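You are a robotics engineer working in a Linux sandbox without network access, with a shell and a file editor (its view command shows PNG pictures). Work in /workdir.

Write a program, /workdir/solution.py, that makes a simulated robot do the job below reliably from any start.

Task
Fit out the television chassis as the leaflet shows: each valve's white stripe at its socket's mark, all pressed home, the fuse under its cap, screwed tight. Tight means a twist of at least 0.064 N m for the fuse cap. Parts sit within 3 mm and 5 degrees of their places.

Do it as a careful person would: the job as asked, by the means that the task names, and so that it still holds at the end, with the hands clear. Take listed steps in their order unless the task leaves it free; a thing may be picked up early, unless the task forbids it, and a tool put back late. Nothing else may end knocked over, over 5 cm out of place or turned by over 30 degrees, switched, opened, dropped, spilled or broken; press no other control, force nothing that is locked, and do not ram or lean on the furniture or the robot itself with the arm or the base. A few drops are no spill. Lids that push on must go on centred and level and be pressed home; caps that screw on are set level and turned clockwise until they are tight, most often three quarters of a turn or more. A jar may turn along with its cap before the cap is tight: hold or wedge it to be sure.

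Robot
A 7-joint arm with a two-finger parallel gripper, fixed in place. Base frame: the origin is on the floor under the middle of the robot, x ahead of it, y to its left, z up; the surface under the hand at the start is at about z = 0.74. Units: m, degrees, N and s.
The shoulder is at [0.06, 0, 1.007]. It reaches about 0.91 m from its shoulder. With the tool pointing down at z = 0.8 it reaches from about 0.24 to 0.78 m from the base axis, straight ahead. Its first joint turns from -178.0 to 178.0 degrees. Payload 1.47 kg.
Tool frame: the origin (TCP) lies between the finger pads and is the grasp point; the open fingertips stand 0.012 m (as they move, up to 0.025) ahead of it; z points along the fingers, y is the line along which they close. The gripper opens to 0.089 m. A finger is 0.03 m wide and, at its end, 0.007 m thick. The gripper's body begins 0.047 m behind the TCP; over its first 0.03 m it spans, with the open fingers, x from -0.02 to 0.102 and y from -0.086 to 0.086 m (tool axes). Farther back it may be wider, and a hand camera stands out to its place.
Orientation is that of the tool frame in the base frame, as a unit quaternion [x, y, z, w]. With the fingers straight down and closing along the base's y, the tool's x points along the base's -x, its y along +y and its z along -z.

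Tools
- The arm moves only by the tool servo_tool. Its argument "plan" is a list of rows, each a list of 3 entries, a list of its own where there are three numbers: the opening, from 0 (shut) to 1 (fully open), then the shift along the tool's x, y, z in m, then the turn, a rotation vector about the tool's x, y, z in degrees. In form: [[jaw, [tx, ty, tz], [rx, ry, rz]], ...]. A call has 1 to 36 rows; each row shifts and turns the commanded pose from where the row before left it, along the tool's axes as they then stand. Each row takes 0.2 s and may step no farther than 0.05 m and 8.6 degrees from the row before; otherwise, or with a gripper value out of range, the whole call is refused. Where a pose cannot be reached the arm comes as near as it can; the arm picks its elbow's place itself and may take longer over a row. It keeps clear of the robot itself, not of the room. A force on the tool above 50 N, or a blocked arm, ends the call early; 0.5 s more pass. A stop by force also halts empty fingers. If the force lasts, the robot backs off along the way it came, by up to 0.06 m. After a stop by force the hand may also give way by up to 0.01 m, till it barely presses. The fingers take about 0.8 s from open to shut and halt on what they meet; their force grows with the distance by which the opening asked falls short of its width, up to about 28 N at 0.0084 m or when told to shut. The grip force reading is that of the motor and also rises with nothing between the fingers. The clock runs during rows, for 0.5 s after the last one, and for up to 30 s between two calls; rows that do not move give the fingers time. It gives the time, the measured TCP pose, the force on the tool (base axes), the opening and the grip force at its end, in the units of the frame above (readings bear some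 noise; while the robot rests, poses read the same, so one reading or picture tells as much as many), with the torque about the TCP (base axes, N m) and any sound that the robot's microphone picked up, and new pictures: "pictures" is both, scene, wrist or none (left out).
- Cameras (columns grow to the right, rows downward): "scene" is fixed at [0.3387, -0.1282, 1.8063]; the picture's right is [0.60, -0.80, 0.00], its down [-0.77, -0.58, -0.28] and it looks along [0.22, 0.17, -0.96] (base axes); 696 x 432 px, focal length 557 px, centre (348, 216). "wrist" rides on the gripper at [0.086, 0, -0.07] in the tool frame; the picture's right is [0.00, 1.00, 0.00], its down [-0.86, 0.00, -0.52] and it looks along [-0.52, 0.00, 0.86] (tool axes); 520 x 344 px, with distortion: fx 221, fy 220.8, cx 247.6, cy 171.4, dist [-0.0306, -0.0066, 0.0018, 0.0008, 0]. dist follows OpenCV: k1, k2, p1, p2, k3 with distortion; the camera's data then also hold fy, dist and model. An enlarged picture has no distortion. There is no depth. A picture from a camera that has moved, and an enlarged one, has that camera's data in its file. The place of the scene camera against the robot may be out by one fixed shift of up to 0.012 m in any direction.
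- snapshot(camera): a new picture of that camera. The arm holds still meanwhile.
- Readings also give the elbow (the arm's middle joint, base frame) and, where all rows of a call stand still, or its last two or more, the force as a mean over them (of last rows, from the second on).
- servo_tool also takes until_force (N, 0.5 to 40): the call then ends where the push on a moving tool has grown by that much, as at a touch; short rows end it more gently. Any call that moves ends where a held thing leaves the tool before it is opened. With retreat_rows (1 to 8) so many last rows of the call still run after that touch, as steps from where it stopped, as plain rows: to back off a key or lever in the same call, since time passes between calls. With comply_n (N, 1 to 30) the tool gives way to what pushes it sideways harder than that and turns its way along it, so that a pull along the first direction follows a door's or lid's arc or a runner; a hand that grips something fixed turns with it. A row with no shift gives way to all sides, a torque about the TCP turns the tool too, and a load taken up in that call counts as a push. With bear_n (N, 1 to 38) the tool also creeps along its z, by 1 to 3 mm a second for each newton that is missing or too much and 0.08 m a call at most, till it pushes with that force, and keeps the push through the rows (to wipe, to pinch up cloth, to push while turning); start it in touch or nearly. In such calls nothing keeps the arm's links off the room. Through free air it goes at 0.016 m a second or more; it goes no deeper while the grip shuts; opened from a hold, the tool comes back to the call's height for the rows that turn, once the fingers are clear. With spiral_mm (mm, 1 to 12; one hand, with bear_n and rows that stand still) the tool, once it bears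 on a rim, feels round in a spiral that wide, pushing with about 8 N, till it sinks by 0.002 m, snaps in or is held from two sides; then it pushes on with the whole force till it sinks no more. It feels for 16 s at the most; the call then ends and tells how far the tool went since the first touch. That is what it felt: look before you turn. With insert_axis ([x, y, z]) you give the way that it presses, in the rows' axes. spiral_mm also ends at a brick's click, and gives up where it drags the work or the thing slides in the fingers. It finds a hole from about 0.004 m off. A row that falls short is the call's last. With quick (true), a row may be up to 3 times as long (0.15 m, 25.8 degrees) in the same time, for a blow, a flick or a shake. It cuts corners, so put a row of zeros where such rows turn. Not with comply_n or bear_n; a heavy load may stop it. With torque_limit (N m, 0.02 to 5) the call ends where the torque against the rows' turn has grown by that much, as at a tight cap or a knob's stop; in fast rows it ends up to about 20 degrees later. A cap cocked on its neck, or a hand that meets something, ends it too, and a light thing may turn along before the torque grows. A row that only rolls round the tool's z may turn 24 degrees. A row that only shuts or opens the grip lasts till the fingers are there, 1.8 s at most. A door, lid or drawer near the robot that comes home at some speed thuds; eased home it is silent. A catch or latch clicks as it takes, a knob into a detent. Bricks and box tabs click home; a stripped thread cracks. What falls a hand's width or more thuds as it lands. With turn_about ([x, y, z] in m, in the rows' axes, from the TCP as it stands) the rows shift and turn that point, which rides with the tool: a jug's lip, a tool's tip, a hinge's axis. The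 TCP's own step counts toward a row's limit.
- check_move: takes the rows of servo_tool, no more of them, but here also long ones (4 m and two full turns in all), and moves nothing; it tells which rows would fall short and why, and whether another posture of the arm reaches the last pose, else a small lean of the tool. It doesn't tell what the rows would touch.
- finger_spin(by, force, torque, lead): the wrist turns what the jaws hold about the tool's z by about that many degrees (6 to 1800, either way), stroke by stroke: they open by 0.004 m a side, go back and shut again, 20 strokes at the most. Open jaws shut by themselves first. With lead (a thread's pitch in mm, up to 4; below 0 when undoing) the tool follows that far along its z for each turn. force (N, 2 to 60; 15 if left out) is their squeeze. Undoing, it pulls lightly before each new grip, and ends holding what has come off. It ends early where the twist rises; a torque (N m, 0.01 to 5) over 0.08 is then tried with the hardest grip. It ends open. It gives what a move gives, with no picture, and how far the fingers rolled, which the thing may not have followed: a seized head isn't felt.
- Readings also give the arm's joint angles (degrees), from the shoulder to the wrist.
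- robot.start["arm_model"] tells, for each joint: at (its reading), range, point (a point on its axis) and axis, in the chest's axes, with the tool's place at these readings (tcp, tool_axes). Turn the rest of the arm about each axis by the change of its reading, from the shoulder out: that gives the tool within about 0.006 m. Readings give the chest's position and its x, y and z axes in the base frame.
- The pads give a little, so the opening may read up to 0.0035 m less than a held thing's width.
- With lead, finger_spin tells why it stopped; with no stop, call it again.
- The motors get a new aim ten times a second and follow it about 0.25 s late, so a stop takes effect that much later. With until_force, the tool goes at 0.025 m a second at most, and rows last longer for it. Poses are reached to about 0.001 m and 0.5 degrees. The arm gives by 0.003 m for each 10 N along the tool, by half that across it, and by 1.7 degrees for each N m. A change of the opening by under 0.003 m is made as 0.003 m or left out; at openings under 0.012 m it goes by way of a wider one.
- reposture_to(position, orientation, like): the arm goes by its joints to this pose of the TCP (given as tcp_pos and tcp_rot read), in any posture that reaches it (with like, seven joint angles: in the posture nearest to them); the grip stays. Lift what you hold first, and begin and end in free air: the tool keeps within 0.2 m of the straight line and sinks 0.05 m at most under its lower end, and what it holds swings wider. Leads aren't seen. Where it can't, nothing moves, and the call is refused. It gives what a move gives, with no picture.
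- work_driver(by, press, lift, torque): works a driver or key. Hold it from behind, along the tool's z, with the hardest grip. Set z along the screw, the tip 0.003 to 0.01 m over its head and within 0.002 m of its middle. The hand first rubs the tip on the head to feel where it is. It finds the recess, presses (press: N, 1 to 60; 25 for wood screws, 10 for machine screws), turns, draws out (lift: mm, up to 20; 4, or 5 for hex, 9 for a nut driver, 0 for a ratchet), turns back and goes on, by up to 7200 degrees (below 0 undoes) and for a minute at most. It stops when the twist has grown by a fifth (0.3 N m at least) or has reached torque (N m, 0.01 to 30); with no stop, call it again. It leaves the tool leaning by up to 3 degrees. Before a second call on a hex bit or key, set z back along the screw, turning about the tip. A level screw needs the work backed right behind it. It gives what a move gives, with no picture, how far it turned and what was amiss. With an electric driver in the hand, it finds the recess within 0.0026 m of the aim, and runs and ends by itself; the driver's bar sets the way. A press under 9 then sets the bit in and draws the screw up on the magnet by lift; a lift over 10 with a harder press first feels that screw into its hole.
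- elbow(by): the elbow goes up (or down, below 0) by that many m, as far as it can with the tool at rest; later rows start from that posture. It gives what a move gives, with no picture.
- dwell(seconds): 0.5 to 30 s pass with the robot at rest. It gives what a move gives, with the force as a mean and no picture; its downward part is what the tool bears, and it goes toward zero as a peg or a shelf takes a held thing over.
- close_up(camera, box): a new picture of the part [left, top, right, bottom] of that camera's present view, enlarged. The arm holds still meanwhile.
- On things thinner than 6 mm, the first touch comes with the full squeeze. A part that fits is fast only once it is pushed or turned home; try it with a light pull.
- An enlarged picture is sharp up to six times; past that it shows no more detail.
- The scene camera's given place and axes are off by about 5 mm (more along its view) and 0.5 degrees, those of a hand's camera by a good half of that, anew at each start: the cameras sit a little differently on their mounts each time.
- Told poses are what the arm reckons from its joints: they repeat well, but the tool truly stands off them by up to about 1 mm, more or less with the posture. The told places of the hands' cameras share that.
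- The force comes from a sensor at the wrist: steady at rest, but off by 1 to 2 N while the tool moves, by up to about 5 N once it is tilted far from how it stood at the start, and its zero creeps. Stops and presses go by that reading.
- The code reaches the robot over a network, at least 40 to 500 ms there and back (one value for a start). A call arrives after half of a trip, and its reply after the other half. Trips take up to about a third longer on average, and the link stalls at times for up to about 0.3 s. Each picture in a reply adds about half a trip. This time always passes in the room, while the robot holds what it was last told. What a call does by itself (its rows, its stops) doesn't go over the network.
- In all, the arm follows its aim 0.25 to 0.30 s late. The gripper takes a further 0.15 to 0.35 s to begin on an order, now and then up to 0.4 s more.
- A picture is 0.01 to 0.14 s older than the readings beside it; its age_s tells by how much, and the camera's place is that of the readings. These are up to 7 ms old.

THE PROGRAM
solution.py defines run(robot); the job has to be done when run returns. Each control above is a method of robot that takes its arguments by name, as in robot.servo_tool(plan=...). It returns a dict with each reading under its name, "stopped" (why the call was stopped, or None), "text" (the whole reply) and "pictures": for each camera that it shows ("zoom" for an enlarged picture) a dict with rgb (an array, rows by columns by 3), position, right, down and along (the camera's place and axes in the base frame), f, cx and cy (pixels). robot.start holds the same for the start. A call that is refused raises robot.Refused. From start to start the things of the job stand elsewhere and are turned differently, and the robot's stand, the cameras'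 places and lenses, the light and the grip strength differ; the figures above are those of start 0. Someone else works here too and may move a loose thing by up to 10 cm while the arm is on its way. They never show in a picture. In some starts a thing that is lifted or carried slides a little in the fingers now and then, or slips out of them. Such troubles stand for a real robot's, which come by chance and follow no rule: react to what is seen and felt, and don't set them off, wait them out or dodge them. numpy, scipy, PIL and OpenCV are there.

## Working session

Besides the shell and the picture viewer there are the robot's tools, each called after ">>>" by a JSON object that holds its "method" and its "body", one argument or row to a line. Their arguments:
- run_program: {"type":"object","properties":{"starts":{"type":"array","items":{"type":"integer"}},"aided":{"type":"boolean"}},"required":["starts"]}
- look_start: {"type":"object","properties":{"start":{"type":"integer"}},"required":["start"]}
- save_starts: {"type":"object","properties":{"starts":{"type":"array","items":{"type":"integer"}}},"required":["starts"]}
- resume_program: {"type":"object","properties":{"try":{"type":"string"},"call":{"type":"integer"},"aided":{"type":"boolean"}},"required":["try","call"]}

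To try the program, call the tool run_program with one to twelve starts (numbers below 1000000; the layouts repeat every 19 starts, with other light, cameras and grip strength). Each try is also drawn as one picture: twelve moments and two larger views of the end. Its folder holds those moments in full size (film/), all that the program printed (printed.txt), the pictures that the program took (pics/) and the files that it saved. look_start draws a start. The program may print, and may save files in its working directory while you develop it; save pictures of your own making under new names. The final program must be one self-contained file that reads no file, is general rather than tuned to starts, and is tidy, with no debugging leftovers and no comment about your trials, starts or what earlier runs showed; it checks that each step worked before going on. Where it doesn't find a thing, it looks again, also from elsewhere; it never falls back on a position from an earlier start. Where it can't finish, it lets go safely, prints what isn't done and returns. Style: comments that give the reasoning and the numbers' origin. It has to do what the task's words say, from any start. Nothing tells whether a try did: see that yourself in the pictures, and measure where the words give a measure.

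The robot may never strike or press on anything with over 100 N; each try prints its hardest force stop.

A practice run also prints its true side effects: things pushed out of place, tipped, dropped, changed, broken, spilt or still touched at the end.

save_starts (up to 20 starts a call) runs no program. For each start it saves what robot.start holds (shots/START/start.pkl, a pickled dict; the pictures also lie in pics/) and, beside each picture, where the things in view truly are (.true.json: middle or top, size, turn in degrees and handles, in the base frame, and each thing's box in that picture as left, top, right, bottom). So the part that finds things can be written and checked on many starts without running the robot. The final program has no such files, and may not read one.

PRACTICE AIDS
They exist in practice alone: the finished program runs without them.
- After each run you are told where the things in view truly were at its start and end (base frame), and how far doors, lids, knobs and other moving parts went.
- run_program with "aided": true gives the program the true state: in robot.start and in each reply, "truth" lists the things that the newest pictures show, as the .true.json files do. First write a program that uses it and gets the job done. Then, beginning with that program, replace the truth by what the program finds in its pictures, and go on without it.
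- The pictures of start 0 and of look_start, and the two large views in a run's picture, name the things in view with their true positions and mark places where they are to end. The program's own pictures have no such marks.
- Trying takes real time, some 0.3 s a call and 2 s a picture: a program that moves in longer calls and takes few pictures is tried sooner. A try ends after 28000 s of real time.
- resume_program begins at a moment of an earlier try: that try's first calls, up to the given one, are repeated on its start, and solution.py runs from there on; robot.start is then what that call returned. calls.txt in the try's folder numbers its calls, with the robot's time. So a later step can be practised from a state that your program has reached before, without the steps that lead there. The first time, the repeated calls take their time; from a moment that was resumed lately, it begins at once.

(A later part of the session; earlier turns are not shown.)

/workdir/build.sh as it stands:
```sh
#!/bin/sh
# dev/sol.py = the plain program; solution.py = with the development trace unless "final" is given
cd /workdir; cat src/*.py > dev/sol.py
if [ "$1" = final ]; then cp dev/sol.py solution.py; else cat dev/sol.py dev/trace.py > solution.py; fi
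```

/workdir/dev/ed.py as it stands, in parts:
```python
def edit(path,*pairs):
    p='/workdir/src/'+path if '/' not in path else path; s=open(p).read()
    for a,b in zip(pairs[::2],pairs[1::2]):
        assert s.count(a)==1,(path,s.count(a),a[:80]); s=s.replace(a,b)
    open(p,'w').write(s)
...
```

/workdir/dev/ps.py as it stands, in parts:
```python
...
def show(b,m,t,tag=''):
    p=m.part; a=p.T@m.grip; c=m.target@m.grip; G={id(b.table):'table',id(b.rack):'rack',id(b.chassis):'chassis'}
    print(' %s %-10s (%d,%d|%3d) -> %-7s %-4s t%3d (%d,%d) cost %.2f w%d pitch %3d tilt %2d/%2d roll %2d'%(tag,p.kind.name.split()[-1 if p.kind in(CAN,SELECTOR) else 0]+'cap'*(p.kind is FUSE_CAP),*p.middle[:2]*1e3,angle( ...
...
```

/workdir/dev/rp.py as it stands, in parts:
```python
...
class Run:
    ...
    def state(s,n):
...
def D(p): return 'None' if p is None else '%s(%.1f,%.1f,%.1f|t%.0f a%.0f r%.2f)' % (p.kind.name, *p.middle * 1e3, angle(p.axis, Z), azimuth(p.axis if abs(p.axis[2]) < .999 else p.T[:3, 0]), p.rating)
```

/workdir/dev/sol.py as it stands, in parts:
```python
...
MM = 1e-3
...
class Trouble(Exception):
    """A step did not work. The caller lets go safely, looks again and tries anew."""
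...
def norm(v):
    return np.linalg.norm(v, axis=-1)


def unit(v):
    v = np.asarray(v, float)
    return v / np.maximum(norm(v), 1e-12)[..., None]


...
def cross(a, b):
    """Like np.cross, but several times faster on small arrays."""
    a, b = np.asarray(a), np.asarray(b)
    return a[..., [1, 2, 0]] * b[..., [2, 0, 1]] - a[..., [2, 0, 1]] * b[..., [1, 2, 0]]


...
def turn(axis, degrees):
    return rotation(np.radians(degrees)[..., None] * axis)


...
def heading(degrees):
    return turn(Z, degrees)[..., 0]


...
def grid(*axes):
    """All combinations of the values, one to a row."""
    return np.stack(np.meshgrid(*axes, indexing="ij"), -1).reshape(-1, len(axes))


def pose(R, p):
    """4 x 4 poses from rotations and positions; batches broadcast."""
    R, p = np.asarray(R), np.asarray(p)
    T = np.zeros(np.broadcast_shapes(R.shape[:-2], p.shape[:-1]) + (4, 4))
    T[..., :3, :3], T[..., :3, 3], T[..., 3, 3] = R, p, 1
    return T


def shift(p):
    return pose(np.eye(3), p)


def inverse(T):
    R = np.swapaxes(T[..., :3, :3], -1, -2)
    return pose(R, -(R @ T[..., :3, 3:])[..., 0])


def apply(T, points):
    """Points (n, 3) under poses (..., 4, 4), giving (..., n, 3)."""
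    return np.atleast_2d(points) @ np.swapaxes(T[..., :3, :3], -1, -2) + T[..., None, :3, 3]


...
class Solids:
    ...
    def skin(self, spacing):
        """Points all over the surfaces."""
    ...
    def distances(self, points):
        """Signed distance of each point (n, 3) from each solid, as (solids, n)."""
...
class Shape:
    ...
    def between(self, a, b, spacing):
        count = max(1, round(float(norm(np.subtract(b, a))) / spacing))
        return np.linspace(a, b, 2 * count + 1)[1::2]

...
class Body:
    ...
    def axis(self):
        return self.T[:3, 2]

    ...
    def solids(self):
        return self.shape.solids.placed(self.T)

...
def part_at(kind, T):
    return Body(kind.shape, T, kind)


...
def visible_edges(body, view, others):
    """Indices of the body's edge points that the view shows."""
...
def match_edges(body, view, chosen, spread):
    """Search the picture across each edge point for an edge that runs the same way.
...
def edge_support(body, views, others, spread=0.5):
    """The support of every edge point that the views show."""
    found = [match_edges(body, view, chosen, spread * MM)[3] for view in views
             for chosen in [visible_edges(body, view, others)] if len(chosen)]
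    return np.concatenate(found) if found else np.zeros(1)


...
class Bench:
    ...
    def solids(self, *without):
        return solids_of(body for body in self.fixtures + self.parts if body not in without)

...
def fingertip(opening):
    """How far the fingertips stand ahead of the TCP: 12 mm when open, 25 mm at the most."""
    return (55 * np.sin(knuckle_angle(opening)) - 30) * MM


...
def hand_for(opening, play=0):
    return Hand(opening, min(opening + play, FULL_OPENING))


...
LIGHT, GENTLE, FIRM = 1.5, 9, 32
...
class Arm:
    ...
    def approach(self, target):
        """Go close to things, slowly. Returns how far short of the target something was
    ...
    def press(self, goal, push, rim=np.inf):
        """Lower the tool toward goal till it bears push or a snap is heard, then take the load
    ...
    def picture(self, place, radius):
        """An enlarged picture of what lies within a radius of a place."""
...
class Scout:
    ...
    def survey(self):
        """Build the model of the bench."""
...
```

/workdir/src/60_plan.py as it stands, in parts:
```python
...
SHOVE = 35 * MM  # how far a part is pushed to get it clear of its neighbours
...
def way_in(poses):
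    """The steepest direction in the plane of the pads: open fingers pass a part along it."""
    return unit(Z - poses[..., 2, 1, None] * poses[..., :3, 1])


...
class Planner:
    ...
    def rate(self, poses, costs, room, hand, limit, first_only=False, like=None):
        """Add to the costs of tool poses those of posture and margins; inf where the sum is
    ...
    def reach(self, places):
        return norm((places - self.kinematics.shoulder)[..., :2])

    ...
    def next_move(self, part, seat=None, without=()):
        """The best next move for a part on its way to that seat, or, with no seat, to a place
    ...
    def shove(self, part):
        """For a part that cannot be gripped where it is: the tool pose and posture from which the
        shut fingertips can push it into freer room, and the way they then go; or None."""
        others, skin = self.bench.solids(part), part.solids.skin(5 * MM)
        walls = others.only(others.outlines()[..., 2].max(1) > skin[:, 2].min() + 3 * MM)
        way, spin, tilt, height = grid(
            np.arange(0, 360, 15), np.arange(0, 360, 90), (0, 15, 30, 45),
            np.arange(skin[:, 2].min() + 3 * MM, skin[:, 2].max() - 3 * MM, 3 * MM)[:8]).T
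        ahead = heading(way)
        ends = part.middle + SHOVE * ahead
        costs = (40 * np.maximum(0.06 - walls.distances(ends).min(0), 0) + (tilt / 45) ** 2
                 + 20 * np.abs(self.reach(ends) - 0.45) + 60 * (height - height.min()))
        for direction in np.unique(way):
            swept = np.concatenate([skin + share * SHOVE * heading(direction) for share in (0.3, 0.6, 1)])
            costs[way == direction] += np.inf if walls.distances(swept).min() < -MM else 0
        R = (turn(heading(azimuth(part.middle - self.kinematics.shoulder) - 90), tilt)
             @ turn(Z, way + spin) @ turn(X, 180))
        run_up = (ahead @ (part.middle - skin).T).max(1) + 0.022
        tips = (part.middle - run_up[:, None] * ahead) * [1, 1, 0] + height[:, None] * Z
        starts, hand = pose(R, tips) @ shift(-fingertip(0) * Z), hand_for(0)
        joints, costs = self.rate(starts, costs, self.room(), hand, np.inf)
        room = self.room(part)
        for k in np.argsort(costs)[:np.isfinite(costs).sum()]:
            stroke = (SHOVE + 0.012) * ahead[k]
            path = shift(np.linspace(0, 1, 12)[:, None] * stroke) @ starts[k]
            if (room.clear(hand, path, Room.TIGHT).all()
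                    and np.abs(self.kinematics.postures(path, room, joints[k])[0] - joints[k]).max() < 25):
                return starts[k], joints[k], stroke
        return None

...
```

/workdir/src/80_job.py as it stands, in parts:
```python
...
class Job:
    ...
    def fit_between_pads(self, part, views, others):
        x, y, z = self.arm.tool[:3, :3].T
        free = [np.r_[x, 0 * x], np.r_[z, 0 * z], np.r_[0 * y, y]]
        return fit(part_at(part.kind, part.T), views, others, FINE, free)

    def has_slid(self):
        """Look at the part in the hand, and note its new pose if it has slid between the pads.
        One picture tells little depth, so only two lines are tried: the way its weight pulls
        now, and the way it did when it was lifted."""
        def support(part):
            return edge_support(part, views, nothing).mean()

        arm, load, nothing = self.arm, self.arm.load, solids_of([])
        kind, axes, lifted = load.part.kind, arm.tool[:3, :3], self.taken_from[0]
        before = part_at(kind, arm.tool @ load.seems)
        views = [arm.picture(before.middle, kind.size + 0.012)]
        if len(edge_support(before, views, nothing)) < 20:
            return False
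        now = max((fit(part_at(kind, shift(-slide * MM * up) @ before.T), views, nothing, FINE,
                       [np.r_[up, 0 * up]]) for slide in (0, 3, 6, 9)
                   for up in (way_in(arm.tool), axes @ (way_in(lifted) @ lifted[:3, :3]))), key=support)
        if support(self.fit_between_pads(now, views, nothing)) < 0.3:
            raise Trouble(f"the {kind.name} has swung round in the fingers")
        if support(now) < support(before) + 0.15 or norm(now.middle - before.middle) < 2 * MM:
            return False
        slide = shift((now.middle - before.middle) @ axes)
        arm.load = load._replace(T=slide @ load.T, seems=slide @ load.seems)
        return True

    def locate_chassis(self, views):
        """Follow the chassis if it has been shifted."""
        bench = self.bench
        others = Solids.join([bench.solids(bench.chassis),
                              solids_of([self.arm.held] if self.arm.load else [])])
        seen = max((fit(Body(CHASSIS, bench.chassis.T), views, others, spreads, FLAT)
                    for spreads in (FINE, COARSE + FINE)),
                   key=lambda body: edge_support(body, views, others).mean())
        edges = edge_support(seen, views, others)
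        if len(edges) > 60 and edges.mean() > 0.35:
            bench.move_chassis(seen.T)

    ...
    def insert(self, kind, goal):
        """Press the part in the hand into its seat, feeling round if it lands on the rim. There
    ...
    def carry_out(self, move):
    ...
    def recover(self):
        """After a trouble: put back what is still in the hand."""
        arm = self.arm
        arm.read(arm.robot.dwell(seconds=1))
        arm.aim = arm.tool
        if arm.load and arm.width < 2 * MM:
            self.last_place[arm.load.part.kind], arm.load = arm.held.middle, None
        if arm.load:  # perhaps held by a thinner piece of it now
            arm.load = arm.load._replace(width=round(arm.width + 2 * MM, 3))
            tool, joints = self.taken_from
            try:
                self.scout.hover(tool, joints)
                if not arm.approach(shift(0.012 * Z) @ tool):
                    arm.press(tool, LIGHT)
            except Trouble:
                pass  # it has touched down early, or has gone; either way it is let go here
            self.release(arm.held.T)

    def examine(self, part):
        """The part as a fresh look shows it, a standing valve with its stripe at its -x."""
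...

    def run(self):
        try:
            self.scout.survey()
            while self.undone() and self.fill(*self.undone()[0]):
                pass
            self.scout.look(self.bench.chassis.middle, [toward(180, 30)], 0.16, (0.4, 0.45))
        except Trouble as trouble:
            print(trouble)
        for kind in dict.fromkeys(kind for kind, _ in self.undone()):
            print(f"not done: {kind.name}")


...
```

```bash
cd /workdir; cat dev/ps.py; cat dev/pp.sh; cat dev/ed.py; cat dev/mklay2.py
```

```text
import sys; sys.path.insert(0,'dev')
from rp import *
L=pickle.load(open('dev/layouts.pkl','rb'))
def world(n):
    d=L[n]; b=Bench(); b.bare=d['bare']; s=d['start']
    for k,sh in dict(chassis=CHASSIS,table=TABLE,mat=MAT,rack=RACK,block=BLOCK,leaflet=LEAFLET).items(): setattr(b,k,Body(sh,d['fix'][k].copy()))
    b.parts=[part_at(KN[k],T.copy()) for k,T in d['parts']]
    return b,Planner(b,Kinematics(s,pose(Rotation.from_quat(s['tcp_rot']).as_matrix(),s['tcp_pos'])))
def show(b,m,t,tag=''):
    p=m.part; a=p.T@m.grip; c=m.target@m.grip; G={id(b.table):'table',id(b.rack):'rack',id(b.chassis):'chassis'}
    print(' %s %-10s (%d,%d|%3d) -> %-7s %-4s t%3d (%d,%d) cost %.2f w%d pitch %3d tilt %2d/%2d roll %2d'%(tag,p.kind.name.split()[-1 if p.kind in(CAN,SELECTOR) else 0]+'cap'*(p.kind is FUSE_CAP),*p.middle[:2]*1e3,angle(p.axis,Z),G[id(m.aim.ground)],m.aim.seat,angle(m.target[:3,2],Z),*m.target[:2,3]*1e3,m.cost,m.width*1e3,angle(m.grip[:3,2],-Z),angle(a[:3,2],-Z),angle(c[:3,2],-Z),abs(90-angle(a[:3,1],Z))),m.pick_joints[3:6].astype(int),m.place_joints[3:6].astype(int),'%.0fs'%t,flush=True)
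def simulate(b,P,v=0,only=None):
    moves=0
    for kind in ORDER:
        for seat in range(kind.count):
            for i in range(6):
                ps=sorted([p for p in b.parts if p.kind is kind and p.seat is None],key=lambda p:P.reach(p.middle)-p.axis[2])
                if not ps: break
                if only and kind not in only: ps[0].T=b.seat_pose(kind,seat); ps[0].seat=seat; break
                for p in ps:
                    p.keyed=p.axis[2]>.999; t=time.time(); m=P.next_move(p,seat)
                    if m.cost<np.inf: break
                    print('  NONE',D(p),'r %.3f'%P.reach(p.middle),'%.0fs'%(time.time()-t),flush=True)
                else:
                    t=time.time(); s=P.shove(p); print('  shove',s and (s[0][:3,3]*1e3,angle(s[0][:3,2],-Z),s[2]*1e3),'%.0fs'%(time.time()-t))
                    if s: p.T=shift(SHOVE*unit(s[2]))@p.T; continue
                    p.T=b.seat_pose(kind,seat); p.seat=seat; break
                if v or m.cost>4.5 or time.time()-t>8 or kind is SELECTOR or i>1: show(b,m,time.time()-t)
                moves+=1; p.T=m.target; p.seat=m.aim.seat
                if p.seat is not None: p.T=b.seat_pose(kind,seat); break
    return moves
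if __name__=='__main__':
    for n in [int(a) for a in sys.argv[1:] if a.isdigit()]:
        b,P=world(n); print('layout',n,flush=True); t=time.time(); only=[k for k in KINDS if any(a==k.name.replace(' ','_') for a in sys.argv)]
        print('  moves',simulate(b,P,'v' in sys.argv,only),'%.0fs'%(time.time()-t))
#!/bin/sh
export OMP_NUM_THREADS=1 OPENBLAS_NUM_THREADS=1
s=$1; shift
timeout 560 python $s 0 1 2 3 4 5 6 7 8 $@ > /tmp/a.txt 2>&1 &
timeout 560 python $s 9 10 11 12 13 14 15 16 17 18 $@ > /tmp/b.txt 2>&1; wait; cat /tmp/a.txt /tmp/b.txt
def edit(path,*pairs):
    p='/workdir/src/'+path if '/' not in path else path; s=open(p).read()
    for a,b in zip(pairs[::2],pairs[1::2]):
        assert s.count(a)==1,(path,s.count(a),a[:80]); s=s.replace(a,b)
    open(p,'w').write(s)
def between(path,a,b,new):
    p='/workdir/src/'+path if '/' not in path else path; s=open(p).read(); assert s.count(a)==1,(a,s.count(a)); i=s.index(a); j=s.index(b,i) if b else len(s)
    open(p,'w').write(s[:i]+new+s[j:])
import sys; sys.path.insert(0,'dev')
from rp import *
out=pickle.load(open('dev/layouts.pkl','rb'))
def pack(b,start):
    return dict(fix={k:getattr(b,k).T.copy() for k in ('chassis','table','mat','rack','block','leaflet')},bare=b.bare,parts=[(p.kind.name,p.T.copy()) for p in b.parts],start={k:v for k,v in start.items() if k!='pictures'})
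for run in sys.argv[1:]:
    R=Run(run); n=[i for i,s in enumerate(R.S) if s['tag'] in('plan','end')][0]; b,_=R.state(n)
    out[int(run.split('_')[1])%19]=pack(b,R.start); print(run,len(b.parts))
pickle.dump(out,open('dev/layouts.pkl','wb')); print(sorted(out))
```

```bash
cd /workdir; python3 - <<'E'
import sys; sys.path.insert(0,'dev'); from ed import *
between('80_job.py','    def has_slid(self):','    def locate_chassis','''    def has_slid(self):
        """Look at the part in the hand, and note its new pose if it has slid between the pads.

        One picture tells little depth, so only two lines are tried: the way its weight pulls
        now, and the way it did when it was lifted. Up to 3 mm, a slide looks like the degree or
        two by which every part pivots; that much is left to the feeling for the seat.
        """
        arm, load, others = self.arm, self.arm.load, self.bench.solids()
        kind, axes, lifted = load.part.kind, arm.tool[:3, :3], self.taken_from[0]
        before = part_at(kind, arm.tool @ load.seems)
        view = arm.picture(before.middle, kind.size + 0.012)
        shown = visible_edges(before, view, others)
        if len(shown) < 20:
            return False
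        ups = np.array([way_in(arm.tool), axes @ (way_in(lifted) @ lifted[:3, :3])])
        slides = np.concatenate([-length * MM * ups for length in np.arange(-2.5, 9.1, 0.5)])
        tried = [part_at(kind, shift(slide) @ before.T) for slide in slides]
        supports = [match_edges(part, view, shown, 0.5 * MM)[3].mean() for part in tried]
        far = norm(slides) > 3.2 * MM
        best = np.argmax(supports - 0.08 * far)
        refitted = self.fit_between_pads(tried[best], [view], others)
        if edge_support(refitted, [view], others).mean() < 0.36:
            raise Trouble(f"the {kind.name} has swung round in the fingers")
        if far[best]:
            slide = shift(slides[best] @ axes)
            arm.load = load._replace(T=slide @ load.T, seems=slide @ load.seems)
        return far[best]

''')
edit('80_job.py','''                if not arm.approach(shift(0.012 * Z) @ tool):
                    arm.press(tool, LIGHT)
            except Trouble:
                pass  # it has touched down early, or has gone; either way it is let go here
''','''                early = arm.approach(shift(0.012 * Z) @ tool)
                arm.press(tool, 5 if early else LIGHT)  # 5 N bring a part that has swung level
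            except Trouble:
                pass  # it has gone, or the way is barred; either way it is let go here
''',
'''    def run(self):
        try:
            self.scout.survey()
''','''    def clear_behind(self):
        """What lies between chassis and leaflet is hard to reach once the back row of valves
        stands, so it is moved out beforehand."""
        for part in list(self.bench.parts):
            x, y, _ = apply(inverse(self.bench.chassis.T), part.middle)[0] / MM
            if x > 95 and -220 < y < 100:  # the row, and half a hand to either side
                try:
                    move = self.planner.next_move(self.examine(part))
                    if move.cost < np.inf:
                        self.carry_out(move)
                except (Trouble, self.arm.robot.Refused):
                    self.recover()

    def run(self):
        try:
            self.scout.survey()
            self.clear_behind()
''')
between('60_plan.py','        way, spin, tilt, height = grid(','        joints, costs = self.rate(starts','''        leans = np.r_[[[0, 0]], grid(np.arange(0, 360, 45), (12, 25, 40))]  # heading and tilt
        heights = np.arange(skin[:, 2].min() + 3 * MM, skin[:, 2].max() - 3 * MM, 3 * MM)
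        way, spin, lean, aside, height = grid(
            np.arange(0, 360, 15), np.arange(0, 360, 90), np.arange(len(leans)),
            np.array([-0.5, 0, 0.5]) * part.kind.width, heights[::len(heights) // 5 + 1]).T
        ahead, (side, tilt) = heading(way), leans[lean.astype(int)].T
        costs = (20 * np.abs(self.reach(part.middle + SHOVE * ahead) - 0.45) + (tilt / 45) ** 2
                 + 60 * (height - height.min() + np.abs(aside)))
        run_up = np.zeros(len(way))
        for direction in np.unique(way):
            step = SHOVE * heading(direction)
            swept = np.concatenate([skin + share * step for share in (0.3, 0.6, 1)])
            room_left = walls.distances(part.middle + step).min()
            costs[way == direction] += (np.inf if walls.distances(swept).min() < -MM else
                                        40 * max(0.06 - room_left, 0))
            run_up[way == direction] = ((part.middle - skin) @ unit(step)).max() + 0.022
        R = turn(heading(side), tilt) @ turn(Z, way + spin) @ turn(X, 180)
        tips = part.middle - run_up[:, None] * ahead + aside[:, None] * cross(Z, ahead)
        tips[:, 2] = height
        starts, hand = pose(R, tips) @ shift(-fingertip(0) * Z), hand_for(0)
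''')
E
./build.sh; cat > dev/t59.py <<'E'
import sys; sys.path.insert(0,'dev')
from ps import *
R=Run('022_5'); b,part=R.state(159); P=R.P
for i in range(4):
    t=time.time(); s=P.shove(part); print(s and (s[0][:3,3]*1e3,s[0][:3,2],s[0][:3,0],s[2]*1e3),time.time()-t)
    if not s: break
    part.T=shift(SHOVE*unit(s[2]))@part.T; m=P.next_move(part,3); print(D(part),m.cost)
    if m.cost<np.inf: break
E
python3 dev/t59.py; python3 dev/ps.py 13 v voltage_selector
```

```text
(array([692.32, -10.79, 792.09]), array([-0.21, -0.  , -0.98]), array([ 0.98, -0.  , -0.21]), array([ 0., 47.,  0.])) 0.4091000556945801
screening can(687.3,85.8,766.0|t90 a102 r0.00) inf
(array([690.84, 151.02, 792.09]), array([-0.15, -0.15, -0.98]), array([ 0.99, -0.01, -0.15]), array([ -0., -47.,   0.])) 0.33701229095458984
screening can(687.3,50.8,766.0|t90 a102 r0.00) inf
(array([692.32, -10.79, 792.09]), array([-0.21, -0.  , -0.98]), array([ 0.98, -0.  , -0.21]), array([ 0., 47.,  0.])) 0.3370816707611084
screening can(687.3,85.8,766.0|t90 a102 r0.00) inf
(array([690.84, 151.02, 792.09]), array([-0.15, -0.15, -0.98]), array([ 0.99, -0.01, -0.15]), array([ -0., -47.,   0.])) 0.35799217224121094
screening can(687.3,50.8,766.0|t90 a102 r0.00) inf
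layout 13
  NONE voltage selector(690.1,-309.5,749.5|t61 a49 r0.00) r 0.702 9s
  shove (array([ 728.55, -294.64,  779.5 ]), np.float64(12.000000000000018), array([-45.4 , -12.16,   0.  ])) 0s
  selector   (656,-318| 60) -> chassis 0    t  0 (500,135) cost 5.33 w28 pitch  37 tilt 23/37 roll  0 [ 51 -22  74] [154  56 -26] 1s
  moves 1 11s
```

```bash
cd /workdir; python3 - <<'E'
import sys; sys.path.insert(0,'dev'); from ed import *
edit('60_plan.py','''            room_left = walls.distances(part.middle + step).min()
            costs[way == direction] += (np.inf if walls.distances(swept).min() < -MM else
                                        40 * max(0.06 - room_left, 0))
''','''            end = part.middle + step
            back = sum(norm(place - end) < 0.8 * SHOVE for place in self.bench.doubted)
            costs[way == direction] += (np.inf if walls.distances(swept).min() < -MM else
                                        40 * max(0.06 - walls.distances(end).min(), 0) + 5 * back)
''')
E
./build.sh; sed -i 's/    part.T=shift(SHOVE/    b.doubted.append(part.middle); part.T=shift(SHOVE/; s/range(4)/range(9)/' dev/t59.py; python3 dev/t59.py
python3 - <<'E'
import sys; sys.path.insert(0,'dev'); from ed import *
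edit('dev/ps.py','''    moves=0
''','''    moves=0
    for p in list(b.parts):
        x,y,_=apply(inverse(b.chassis.T),p.middle)[0]/MM
        if x>95 and -220<y<100 and not only:
            t=time.time(); m=P.next_move(p)
            if m.cost<np.inf: show(b,m,time.time()-t,'B'); p.T=m.target; moves+=1
            else: print(' B NONE',D(p))
''',"if s: p.T=shift","if s: b.doubted.append(p.middle); p.T=shift")
E
dev/pp.sh dev/ps.py | cut -c1-150
```

```text
(array([692.32, -10.79, 792.09]), array([-0.21, -0.  , -0.98]), array([ 0.98, -0.  , -0.21]), array([ 0., 47.,  0.])) 0.3661344051361084
screening can(687.3,85.8,766.0|t90 a102 r0.00) inf
(array([692.32,  24.21, 792.09]), array([-0.21, -0.  , -0.98]), array([ 0.98, -0.  , -0.21]), array([ 0., 47.,  0.])) 0.29490113258361816
screening can(687.3,120.8,766.0|t90 a102 r0.00) inf
(array([692.32,  59.21, 801.09]), array([-0.21, -0.  , -0.98]), array([ 0.98, -0.  , -0.21]), array([ 0., 47.,  0.])) 0.2862722873687744
screening can(687.3,155.8,766.0|t90 a102 r0.00) inf
(array([692.32,  94.21, 801.09]), array([-0.21, -0.  , -0.98]), array([ 0.98, -0.  , -0.21]), array([ 0., 47.,  0.])) 0.29430723190307617
screening can(687.3,190.8,766.0|t90 a102 r0.00) inf
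(array([690.84, 132.77, 783.09]), array([-0.15, -0.15, -0.98]), array([-0.99,  0.01,  0.15]), array([ 0., 47.,  0.])) 0.3317992687225342
screening can(687.3,225.8,766.0|t90 a102 r0.00) inf
(array([644.5 , 277.51, 801.09]), array([-0.  , -0.21, -0.98]), array([ 0.87, -0.49,  0.1 ]), array([ 40.7, -23.5,   0. ])) 0.4975626468658447
screening can(717.6,208.3,766.0|t90 a102 r0.00) 4.126932926273375
layout 0
 B can        (705,112| 91) -> table   None t  0 (331,-331) cost 3.68 w38 pitch  75 tilt 16/75 roll  4 [99 -5 25] [ 67 -33 116] 0s
 B can        (706,-56| 90) -> table   None t  0 (331,268) cost 3.63 w38 pitch  75 tilt 15/75 roll  0 [102  11  26] [ 93 -35 104] 1s
  fat        (668,468| 92) -> table   None t 89 (343,116) cost 5.79 w38 pitch 104 tilt 15/21 roll  9 [50  8 49] [154  42  31] 3s
  fat        (496,380|  0) -> chassis 0    t  0 (632,85) cost 0.59 w38 pitch   0 tilt  0/ 0 roll  0 [100   0  50] [98  0 54] 0s
  top        (741,-185| 85) -> chassis 0    t  0 (632,85) cost 6.44 w18 pitch  89 tilt  6/89 roll  4 [55  6 59] [118 -99  85] 9s
  selector   (724,-303| 88) -> table   None t 89 (359,-297) cost 8.41 w30 pitch  90 tilt 34/37 roll  1 [ 61 -41  55] [135  57  45] 8s
  selector   (361,-301| 89) -> chassis 0    t  0 (500,135) cost 3.87 w14 pitch  59 tilt 30/60 roll  0 [102   5  73] [ 95 -41  91] 0s
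  moves 27 29s
layout 1
 B can        (682,-104|  0) -> table   None t  0 (331,-332) cost 4.78 w38 pitch   0 tilt  0/ 0 roll  0 [84  0 53] [136   0  32] 0s
  fat        (664,461| 87) -> table   None t 89 (312,295) cost 5.50 w38 pitch 104 tilt 17/14 roll  0 [ 50 -14  52] [150  16   7] 3s
  fat        (559,309|  0) -> chassis 0    t  0 (632,84) cost 0.59 w38 pitch   0 tilt  0/ 0 roll  0 [97  0 51] [98  0 54] 0s
  selector   (450,-121| 99) -> rack    None t 89 (532,389) cost 8.91 w30 pitch  90 tilt 10/22 roll  9 [145 -24  25] [ 67 -15  77] 8s
  selector   (527,389| 89) -> chassis 0    t  0 (500,134) cost 5.52 w28 pitch  22 tilt 67/22 roll  0 [103  73 -60] [149 -39   8] 2s
  fusecap    (469,-320| 91) -> rack    None t  0 (527,389) cost 4.93 w22 pitch  75 tilt 16/75 roll  0 [103  15  54] [ 70 -66  92] 9s
  moves 24 28s
layout 2
 B can        (703,-170| 91) -> table   None t  0 (331,-312) cost 3.50 w38 pitch  45 tilt 46/45 roll  9 [ 92 -70  44] [86 -1 93] 0s
  fat        (756,229| 90) -> table   None t 89 (312,285) cost 5.17 w38 pitch  89 tilt 10/ 0 roll  9 [57 -5 52] [140   0  30] 3s
  fat        (495,279|  0) -> chassis 0    t  0 (632,-15) cost 0.62 w38 pitch   0 tilt  0/ 0 roll  0 [116   0  44] [100   0  54] 0s
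  short      (573,331| 89) -> table   None t 89 (320,299) cost 5.29 w28 pitch  89 tilt 15/ 0 roll 14 [ 79 -14  62] [139   0  29] 4s
  short      (559,279|  0) -> chassis 2    t  0 (564,-33) cost 0.54 w28 pitch   0 tilt  0/ 0 roll  0 [102   0  46] [118   0  45] 0s
  selector   (564,-382| 90) -> chassis 0    t  0 (500,34) cost 7.45 w28 pitch  45 tilt 45/45 roll  1 [ 91 -58  55] [ 148 -166   13] 4s
  moves 25 19s
layout 3
 B can        (675,-133| 90) -> table   None t  0 (331,-331) cost 3.19 w38 pitch  75 tilt 15/75 roll  0 [57  8 77] [ 50 -25 127] 0s
 B can        (706,21| 89) -> table   None t  0 (331,328) cost 3.76 w38 pitch  75 tilt 17/75 roll  9 [ 71 -18  64] [ 54 -27 124] 0s
  fat        (747,405| 90) -> table   None t 89 (372,-179) cost 7.02 w8 pitch  89 tilt 20/ 0 roll 20 [ 56 -15  43] [154   0  26] 2s
  fat        (495,380|  0) -> chassis 0    t  0 (632,85) cost 0.59 w38 pitch   0 tilt  0/ 0 roll  0 [100   0  50] [98  0 54] 0s
  top        (762,-193|180) -> chassis None t 89 (486,65) cost 11.67 w18 pitch 165 tilt 15/75 roll  0 [56 16 56] [129 -73  80] 21s
  top        (490,58| 89) -> chassis 0    t  0 (632,85) cost 5.97 w18 pitch  82 tilt  7/82 roll  0 [131  10  41] [ 58 -64 113] 10s
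  short      (473,465| 83) -> rack    None t  0 (495,310) cost 4.71 w28 pitch  45 tilt 42/45 roll 19 [124 -30 -24] [ 81 -34  83] 1s
  short      (527,435| 89) -> table   None t 89 (342,198) cost 5.58 w28 pitch  89 tilt 14/ 0 roll 14 [57 -9 76] [150   0  26] 3s
  short      (495,380|  0) -> chassis 3    t  0 (564,135) cost 0.54 w28 pitch   0 tilt  0/ 0 roll  0 [101   0  46] [114   0  46] 0s
  selector   (725,-277| 90) -> rack    None t 89 (532,390) cost 8.48 w28 pitch  82 tilt  7/ 7 roll  0 [57  4 55] [99 -7 40] 5s
  selector   (527,390| 89) -> chassis 0    t  0 (500,135) cost 5.53 w28 pitch  22 tilt 67/22 roll  0 [103  73 -60] [149 -40   8] 2s
  moves 29 51s
layout 4
 B can        (714,-50| 91) -> table   None t 89 (330,-282) cost 4.51 w38 pitch  90 tilt  1/ 0 roll  0 [73  0 57] [137   0  30] 4s
 B can        (704,105| 90) -> table   None t 89 (349,297) cost 4.44 w38 pitch 104 tilt 14/14 roll  0 [95  0 30] [140  31  27] 3s
  fat        (649,459| 94) -> table   None t 89 (343,146) cost 5.72 w38 pitch 104 tilt 11/21 roll  4 [53 -3 51] [152  44  30] 2s
  fat        (560,310|  0) -> chassis 0    t  0 (632,86) cost 0.59 w38 pitch   0 tilt  0/ 0 roll  0 [97  0 51] [98  0 54] 0s
  selector   (695,-303| 92) -> rack    None t 89 (532,390) cost 9.12 w30 pitch  90 tilt 10/30 roll  2 [ 49 -11  66] [107  50  31] 6s
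  selector   (527,390| 89) -> chassis 0    t  0 (500,135) cost 5.52 w28 pitch  22 tilt 67/22 roll  0 [103  73 -60] [149 -40   8] 1s
  moves 27 26s
layout 5
 B can        (711,-81| 91) -> table   None t  0 (361,-301) cost 2.97 w38 pitch  45 tilt 46/45 roll  4 [ 69 -49  71] [83  0 95] 0s
 B can        (701,57| 91) -> table   None t  0 (331,328) cost 3.33 w38 pitch  45 tilt 46/45 roll  9 [ 59 -44  80] [82  2 95] 0s
  fat        (687,527| 90) -> table   None t 89 (343,176) cost 6.70 w38 pitch  89 tilt 25/ 0 roll 24 [44  8 40] [147   0  28] 2s
  fat        (496,380|  0) -> chassis 0    t  0 (632,85) cost 0.59 w38 pitch   0 tilt  0/ 0 roll  0 [100   0  50] [98  0 54] 0s
  short      (544,429| 92) -> rack    None t  0 (495,310) cost 5.11 w28 pitch  75 tilt 30/75 roll 24 [ 56 -27  78] [ 49 -50 114] 1s
  selector   (738,-270| 96) -> rack    None t 89 (533,390) cost 8.90 w28 pitch 104 tilt  8/14 roll  1 [48  2 57] [76  9 69] 5s
  selector   (528,390| 89) -> chassis 0    t  0 (500,135) cost 5.53 w28 pitch  22 tilt 67/22 roll  0 [103  73 -60] [149 -40   8] 2s
  fusecap    (484,-316| 88) -> table   None t  0 (361,-301) cost 4.73 w22 pitch  67 tilt 21/67 roll  0 [97 19 59] [ 55 -19 120] 7s
  moves 27 26s
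layout 6
 B can        (704,-8| 90) -> table   None t 89 (330,-283) cost 4.25 w38 pitch  89 tilt 10/ 0 roll  9 [85 12 48] [137   0  30] 2s
  fat        (652,473| 88) -> table   None t 89 (299,316) cost 5.17 w38 pitch 104 tilt 16/14 roll  0 [53  2 45] [143 -31  28] 2s
  fat        (495,380|  0) -> chassis 0    t  0 (632,85) cost 0.59 w38 pitch   0 tilt  0/ 0 roll  0 [100   0  50] [98  0 54] 0s
  short      (520,428| 94) -> table   None t 89 (320,309) cost 5.85 w28 pitch  89 tilt 15/ 0 roll 14 [ 67 -12  70] [137   0  30] 4s
  short      (495,380|  0) -> chassis 3    t  0 (564,135) cost 0.54 w28 pitch   0 tilt  0/ 0 roll  0 [101   0  46] [114   0  46] 0s
  can        (331,-331|  0) -> chassis 2    t  0 (564,67) cost 0.88 w38 pitch   0 tilt  0/ 0 roll  0 [137   0  33] [117   0  46] 0s
  can        (331,-331|  0) -> chassis 3    t  0 (564,135) cost 0.88 w38 pitch   0 tilt  0/ 0 roll  0 [137   0  33] [114   0  47] 0s
  selector   (488,-297|103) -> rack    None t 89 (532,390) cost 8.34 w28 pitch  82 tilt 21/ 7 roll  1 [98 17 60] [100  -7  39] 7s
  selector   (527,390| 89) -> chassis 0    t  0 (500,135) cost 5.53 w28 pitch  22 tilt 67/22 roll  0 [103  73 -60] [149 -40   8] 2s
  moves 30 33s
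layout 7
 B can        (706,-93| 91) -> table   None t  0 (361,-301) cost 2.97 w38 pitch  45 tilt 46/45 roll  4 [54 43 82] [83  0 95] 0s
 B can        (701,42| 91) -> table   None t  0 (361,-121) cost 3.75 w38 pitch  75 tilt 16/75 roll  0 [ 51 -11  78] [ 93  21 109] 0s
  fat        (676,435| 91) -> table   None t 89 (331,411) cost 6.20 w8 pitch  89 tilt  5/ 0 roll  4 [52  5 64] [126   0  34] 2s
  fat        (559,379|  0) -> chassis 0    t  0 (632,85) cost 0.59 w38 pitch   0 tilt  0/ 0 roll  0 [85  0 56] [98  0 54] 0s
  top        (745,-232| 90) -> rack    None t 89 (527,307) cost 8.11 w18 pitch  97 tilt  7/ 7 roll  0 [53  4 57] [103  -8  50] 20s
  top        (527,299| 89) -> chassis 0    t  0 (632,85) cost 5.47 w18 pitch  82 tilt  7/82 roll  0 [113  10  36] [ 58 -64 113] 7s
  can        (331,-331|  0) -> chassis 2    t  0 (564,67) cost 0.88 w38 pitch   0 tilt  0/ 0 roll  0 [137   0  33] [117   0  46] 0s
  selector   (580,-256| 91) -> chassis 0    t  0 (500,135) cost 7.22 w28 pitch  37 tilt 54/37 roll  0 [107 -85 -49] [155  52 -27] 4s
  fusecap    (489,-310| 89) -> rack    None t  0 (527,389) cost 4.92 w22 pitch  75 tilt 14/75 roll  0 [100  13  54] [ 70 -66  92] 9s
  moves 29 56s
layout 8
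 B can        (696,-236|  0) -> table   None t  0 (361,-281) cost 4.64 w38 pitch   0 tilt  0/ 0 roll  0 [66  0 60] [141   0  31] 1s
  tall       (649,349| 97) -> rack    None t  0 (496,210) cost 5.65 w29 pitch  75 tilt 26/75 roll 14 [ 63 -29  65] [117 -74  80] 4s
  short      (501,358| 77) -> table   None t 89 (351,299) cost 6.34 w8 pitch  89 tilt 12/ 0 roll  0 [ 90 -13  55] [143   0  28] 5s
  short      (560,279|  0) -> chassis 1    t  0 (564,-100) cost 0.52 w28 pitch   0 tilt  0/ 0 roll  0 [103   0  46] [117   0  45] 0s
  short      (412,151| 94) -> table   None t 89 (351,299) cost 5.01 w28 pitch  89 tilt  6/ 0 roll  4 [148 -15  24] [135   0  30] 4s
  short      (560,279|  0) -> chassis 2    t  0 (564,-32) cost 0.54 w28 pitch   0 tilt  0/ 0 roll  0 [102   0  46] [118   0  45] 0s
  selector   (686,-409| 89) -> rack    None t 89 (530,285) cost 10.58 w28 pitch  59 tilt 29/30 roll  0 [ 37 -32  66] [102 -35  56] 4s
  selector   (528,289| 89) -> chassis 0    t  0 (500,35) cost 5.57 w28 pitch  15 tilt 74/14 roll  0 [ 76 -59  96] [114   1  61] 2s
  moves 27 26s
layout 9
 B can        (761,-3| 90) -> table   None t 89 (379,-204) cost 4.00 w38 pitch  89 tilt  5/ 0 roll  4 [56 -5 62] [140   0  29] 3s
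  tall       (679,481| 90) -> rack    None t  0 (545,359) cost 5.84 w29 pitch  45 tilt 50/45 roll 24 [ 42 -56  64] [ 72 -41  81] 2s
  fat        (767,481| 91) -> table   None t 89 (393,195) cost 8.02 w8 pitch  89 tilt 40/ 0 roll 39 [46  4 18] [149   0  27] 3s
  fat        (545,359|  0) -> chassis 0    t  0 (682,134) cost 0.59 w38 pitch   0 tilt  0/ 0 roll  0 [92  0 53] [80  0 61] 0s
  selector   (630,-212| 89) -> rack    None t 89 (582,441) cost 7.48 w30 pitch  90 tilt  5/ 7 roll  0 [87 -4 54] [68  8 58] 6s
  selector   (577,439| 89) -> chassis 0    t  0 (550,184) cost 4.98 w28 pitch  22 tilt 67/22 roll  0 [113  19 -56] [136 -35  13] 1s
  moves 26 22s
layout 10
 B can        (697,-237|  0) -> table   None t  0 (363,-281) cost 4.59 w38 pitch   0 tilt  0/ 0 roll  0 [64  0 61] [140   0  31] 0s
 B can        (706,-94| 90) -> table   None t  0 (333,318) cost 4.15 w38 pitch  75 tilt 21/75 roll 15 [50 16 80] [ 58 -27 122] 0s
  tall       (648,329| 89) -> rack    None t  0 (561,280) cost 5.30 w29 pitch  59 tilt 38/59 roll 25 [ 76 -47  56] [141  -1 -59] 1s
  fat        (744,334| 91) -> table   None t 89 (301,179) cost 6.65 w38 pitch 104 tilt 13/21 roll  4 [48 -2 51] [139 131 -27] 4s
  fat        (561,280|  0) -> chassis 0    t  0 (634,-14) cost 0.59 w38 pitch   0 tilt  0/ 0 roll  0 [101   0  49] [99  0 54] 0s
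  selector   (588,-291| 90) -> rack    None t 89 (532,286) cost 8.20 w28 pitch  90 tilt  0/ 0 roll  0 [94  0 46] [108   0  42] 3s
  selector   (529,290| 89) -> chassis 0    t  0 (502,35) cost 5.56 w28 pitch  15 tilt 74/15 roll  0 [ 76 -59  96] [113   1  61] 2s
  moves 27 17s
layout 11
 B can        (711,-82| 90) -> table   None t  0 (361,-303) cost 2.85 w38 pitch  45 tilt 45/45 roll  0 [55 43 80] [83  0 95] 0s
 B can        (708,47| 90) -> table   None t  0 (361,296) cost 3.44 w38 pitch  75 tilt 15/75 roll  0 [95 15 32] [ 64 -30 118] 1s
  tall       (661,523| 89) -> rack    None t  0 (496,379) cost 4.51 w29 pitch  60 tilt 31/60 roll 10 [ 50 -34  46] [ 65 -47  95] 0s
  short      (504,433| 94) -> rack    None t  0 (496,309) cost 5.44 w28 pitch  45 tilt 54/45 roll 24 [107 -85  48] [ 64 -27  95] 2s
  selector   (662,-200| 90) -> rack    None t 89 (533,389) cost 7.97 w28 pitch  90 tilt  0/ 0 roll  0 [83  0 51] [93  0 48] 6s
  selector   (528,389| 89) -> chassis 0    t  0 (501,134) cost 5.54 w28 pitch  22 tilt 67/22 roll  0 [103  72 -60] [149 -40   8] 2s
  moves 26 20s
layout 12
 B can        (697,-137|  0) -> table   None t  0 (362,-301) cost 4.61 w38 pitch   0 tilt  0/ 0 roll  0 [77  0 56] [137   0  32] 0s
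  can        (846,-294| 90) -> table   None t 89 (331,-283) cost 4.80 w73 pitch  89 tilt 40/ 0 roll  0 [51 25 18] [137   0  29] 3s
  can        (332,-331|  0) -> chassis 3    t  0 (565,135) cost 0.88 w38 pitch   0 tilt  0/ 0 roll  0 [136   0  34] [114   0  47] 0s
  selector   (461,-148| 90) -> chassis 0    t  0 (501,135) cost 6.20 w28 pitch  22 tilt 68/22 roll  0 [144  97  66] [149 -39   8] 3s
  moves 24 14s
layout 13
 B can        (696,-136|  0) -> table   None t  0 (361,-301) cost 4.68 w38 pitch   0 tilt  0/ 0 roll  0 [77  0 56] [137   0  32] 0s
 B can        (702,-76| 90) -> table   None t  0 (361,148) cost 3.87 w38 pitch  45 tilt 45/45 roll 10 [99 73 40] [115 -15  79] 1s
  tall       (610,529| 87) -> table   None t 89 (303,222) cost 6.01 w29 pitch  89 tilt 15/ 0 roll 14 [50 11 52] [152   0  26] 4s
  tall       (495,310|  0) -> chassis 1    t  0 (632,0) cost 0.50 w29 pitch   0 tilt  0/ 0 roll  0 [112   0  44] [100   0  52] 0s
  fat        (687,463| 91) -> table   None t 89 (294,-421) cost 5.76 w38 pitch 104 tilt 16/14 roll  9 [42 -9 53] [127  28  28] 2s
  fat        (495,310|  0) -> chassis 0    t  0 (632,85) cost 0.59 w38 pitch   0 tilt  0/ 0 roll  0 [111   0  45] [98  0 54] 0s
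  NONE voltage selector(690.1,-309.5,749.5|t61 a49 r0.00) r 0.702 9s
  shove (array([ 728.55, -294.64,  779.5 ]), np.float64(12.000000000000018), array([-45.4 , -12.16,   0.  ])) 0s
  selector   (656,-318| 60) -> chassis 0    t  0 (500,135) cost 5.33 w28 pitch  37 tilt 23/37 roll  0 [ 51 -22  74] [154  56 -26] 2s
  moves 27 26s
layout 14
 B can        (750,-112| 91) -> table   None t  0 (381,-262) cost 4.08 w38 pitch  75 tilt 16/75 roll  4 [52 18 67] [ 57  24 124] 0s
  fat        (851,376| 89) -> table   None t 89 (393,155) cost 9.43 w8 pitch  89 tilt 45/ 0 roll 44 [ 42 -21  14] [152   0  26] 2s
  fat        (546,329|  0) -> chassis 0    t  0 (682,34) cost 0.59 w38 pitch   0 tilt  0/ 0 roll  0 [97  0 50] [84  0 59] 0s
  short      (560,381| 88) -> table   None t 89 (392,176) cost 5.89 w28 pitch  89 tilt 10/ 0 roll  9 [79 -9 60] [145   0  27] 4s
  short      (546,329|  0) -> chassis 2    t  0 (614,16) cost 0.53 w28 pitch   0 tilt  0/ 0 roll  0 [98  0 48] [106   0  49] 0s
  short      (598,408| 88) -> table   None t 89 (392,176) cost 4.94 w28 pitch  89 tilt  5/ 0 roll  4 [61 -4 63] [143   0  27] 3s
  short      (546,329|  0) -> chassis 3    t  0 (614,84) cost 0.54 w28 pitch   0 tilt  0/ 0 roll  0 [98  0 47] [104   0  49] 0s
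  selector   (620,-247| 88) -> chassis 0    t  0 (550,84) cost 7.04 w28 pitch  67 tilt 20/67 roll  0 [110 -34  26] [ 152 -160   49] 3s
  NONE fuse(681.7,-147.3,761.9|t25 a156 r0.00) r 0.639 9s
  shove None 0s
  moves 24 27s
layout 15
 B can        (667,-236| 90) -> table   None t  0 (332,-312) cost 2.88 w38 pitch  59 tilt 30/59 roll  0 [ 77 -35  58] [ 81  22 102] 0s
 B can        (712,-171| 90) -> table   None t 89 (313,316) cost 4.32 w38 pitch  89 tilt  0/ 0 roll  0 [68  0 58] [134   0  31] 3s
  selector   (542,-358| 90) -> rack    None t 89 (530,285) cost 8.28 w28 pitch  90 tilt  0/ 0 roll  0 [95  0 46] [108   0  42] 5s
  selector   (528,290| 89) -> chassis 0    t  0 (501,35) cost 5.57 w28 pitch  15 tilt 74/15 roll  0 [ 76 -59  96] [114   1  61] 1s
  moves 24 18s
layout 16
 B can        (700,-55| 91) -> table   None t  0 (332,397) cost 3.52 w38 pitch  59 tilt 31/59 roll  0 [ 60 -29  75] [ 51  25 116] 0s
  selector   (590,-327| 91) -> chassis None t 89 (494,3) cost 9.51 w30 pitch  90 tilt  1/ 0 roll  1 [91  0 45] [137   0  36] 7s
  selector   (491,7| 89) -> chassis 0    t  0 (501,84) cost 6.11 w28 pitch  22 tilt 67/22 roll  0 [138 -80  69] [153 -33   5] 2s
  moves 24 18s
layout 17
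 B can        (697,-136|  0) -> table   None t  0 (332,329) cost 4.72 w38 pitch   0 tilt  0/ 0 roll  0 [77  0 56] [137   0  32] 0s
  short      (554,556| 88) -> rack    None t  0 (496,311) cost 5.19 w28 pitch  75 tilt 20/75 roll 14 [37 21 66] [ 77 -56  98] 1s
  can        (362,-390|  0) -> chassis 2    t  0 (565,68) cost 0.87 w38 pitch   0 tilt  0/ 0 roll  0 [122   0  38] [117   0  46] 0s
  selector   (628,-303| 90) -> rack    None t 89 (533,391) cost 8.26 w30 pitch  90 tilt 15/ 0 roll  0 [58 12 73] [91  0 49] 8s
  selector   (528,391| 89) -> chassis 0    t  0 (501,136) cost 5.53 w28 pitch  22 tilt 67/22 roll  0 [102  73 -60] [149 -40   8] 2s
  fusecap    (430,-285| 90) -> rack    None t  0 (528,391) cost 5.33 w22 pitch  75 tilt 15/75 roll  0 [140  36  14] [ 69 -66  92] 13s
  moves 24 36s
layout 18
 B can        (756,-10| 90) -> table   None t  0 (381,-271) cost 3.40 w38 pitch  45 tilt 46/45 roll  9 [76 59 54] [84  2 94] 1s
  tall       (624,495| 92) -> rack    None t  0 (545,380) cost 4.76 w29 pitch  75 tilt 17/75 roll  0 [59 -6 41] [ 70 -67  90] 1s
  fat        (709,434| 87) -> table   None t 89 (413,249) cost 6.56 w38 pitch 120 tilt 35/30 roll 14 [ 56 -39  38] [126  31  54] 3s
  fat        (545,380|  0) -> chassis 0    t  0 (682,85) cost 0.58 w38 pitch   0 tilt  0/ 0 roll  0 [88  0 54] [83  0 60] 0s
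  short      (564,519| 88) -> rack    None t  0 (545,310) cost 4.65 w28 pitch  75 tilt 19/75 roll 14 [49 22 63] [ 68 -60  98] 1s
  selector   (610,-222| 91) -> chassis 0    t  0 (550,135) cost 6.01 w28 pitch  29 tilt 61/30 roll  0 [130 -24 -59] [138 -76   5] 3s
  moves 23 14s
```

```bash
cd /workdir; python3 - <<'E'
import sys; sys.path.insert(0,'dev'); from ed import *
edit('80_job.py','''            if x > 95 and -220 < y < 100:  # the row, and half a hand to either side
''','''            if x > 95 and -200 < y < 100 and part.axis[2] < 0.9:  # the row and half a hand
''')
edit('dev/ps.py','x>95 and -220<y<100','x>95 and -200<y<100 and p.axis[2]<.9')
E
./build.sh
```

```text
(no output)
```

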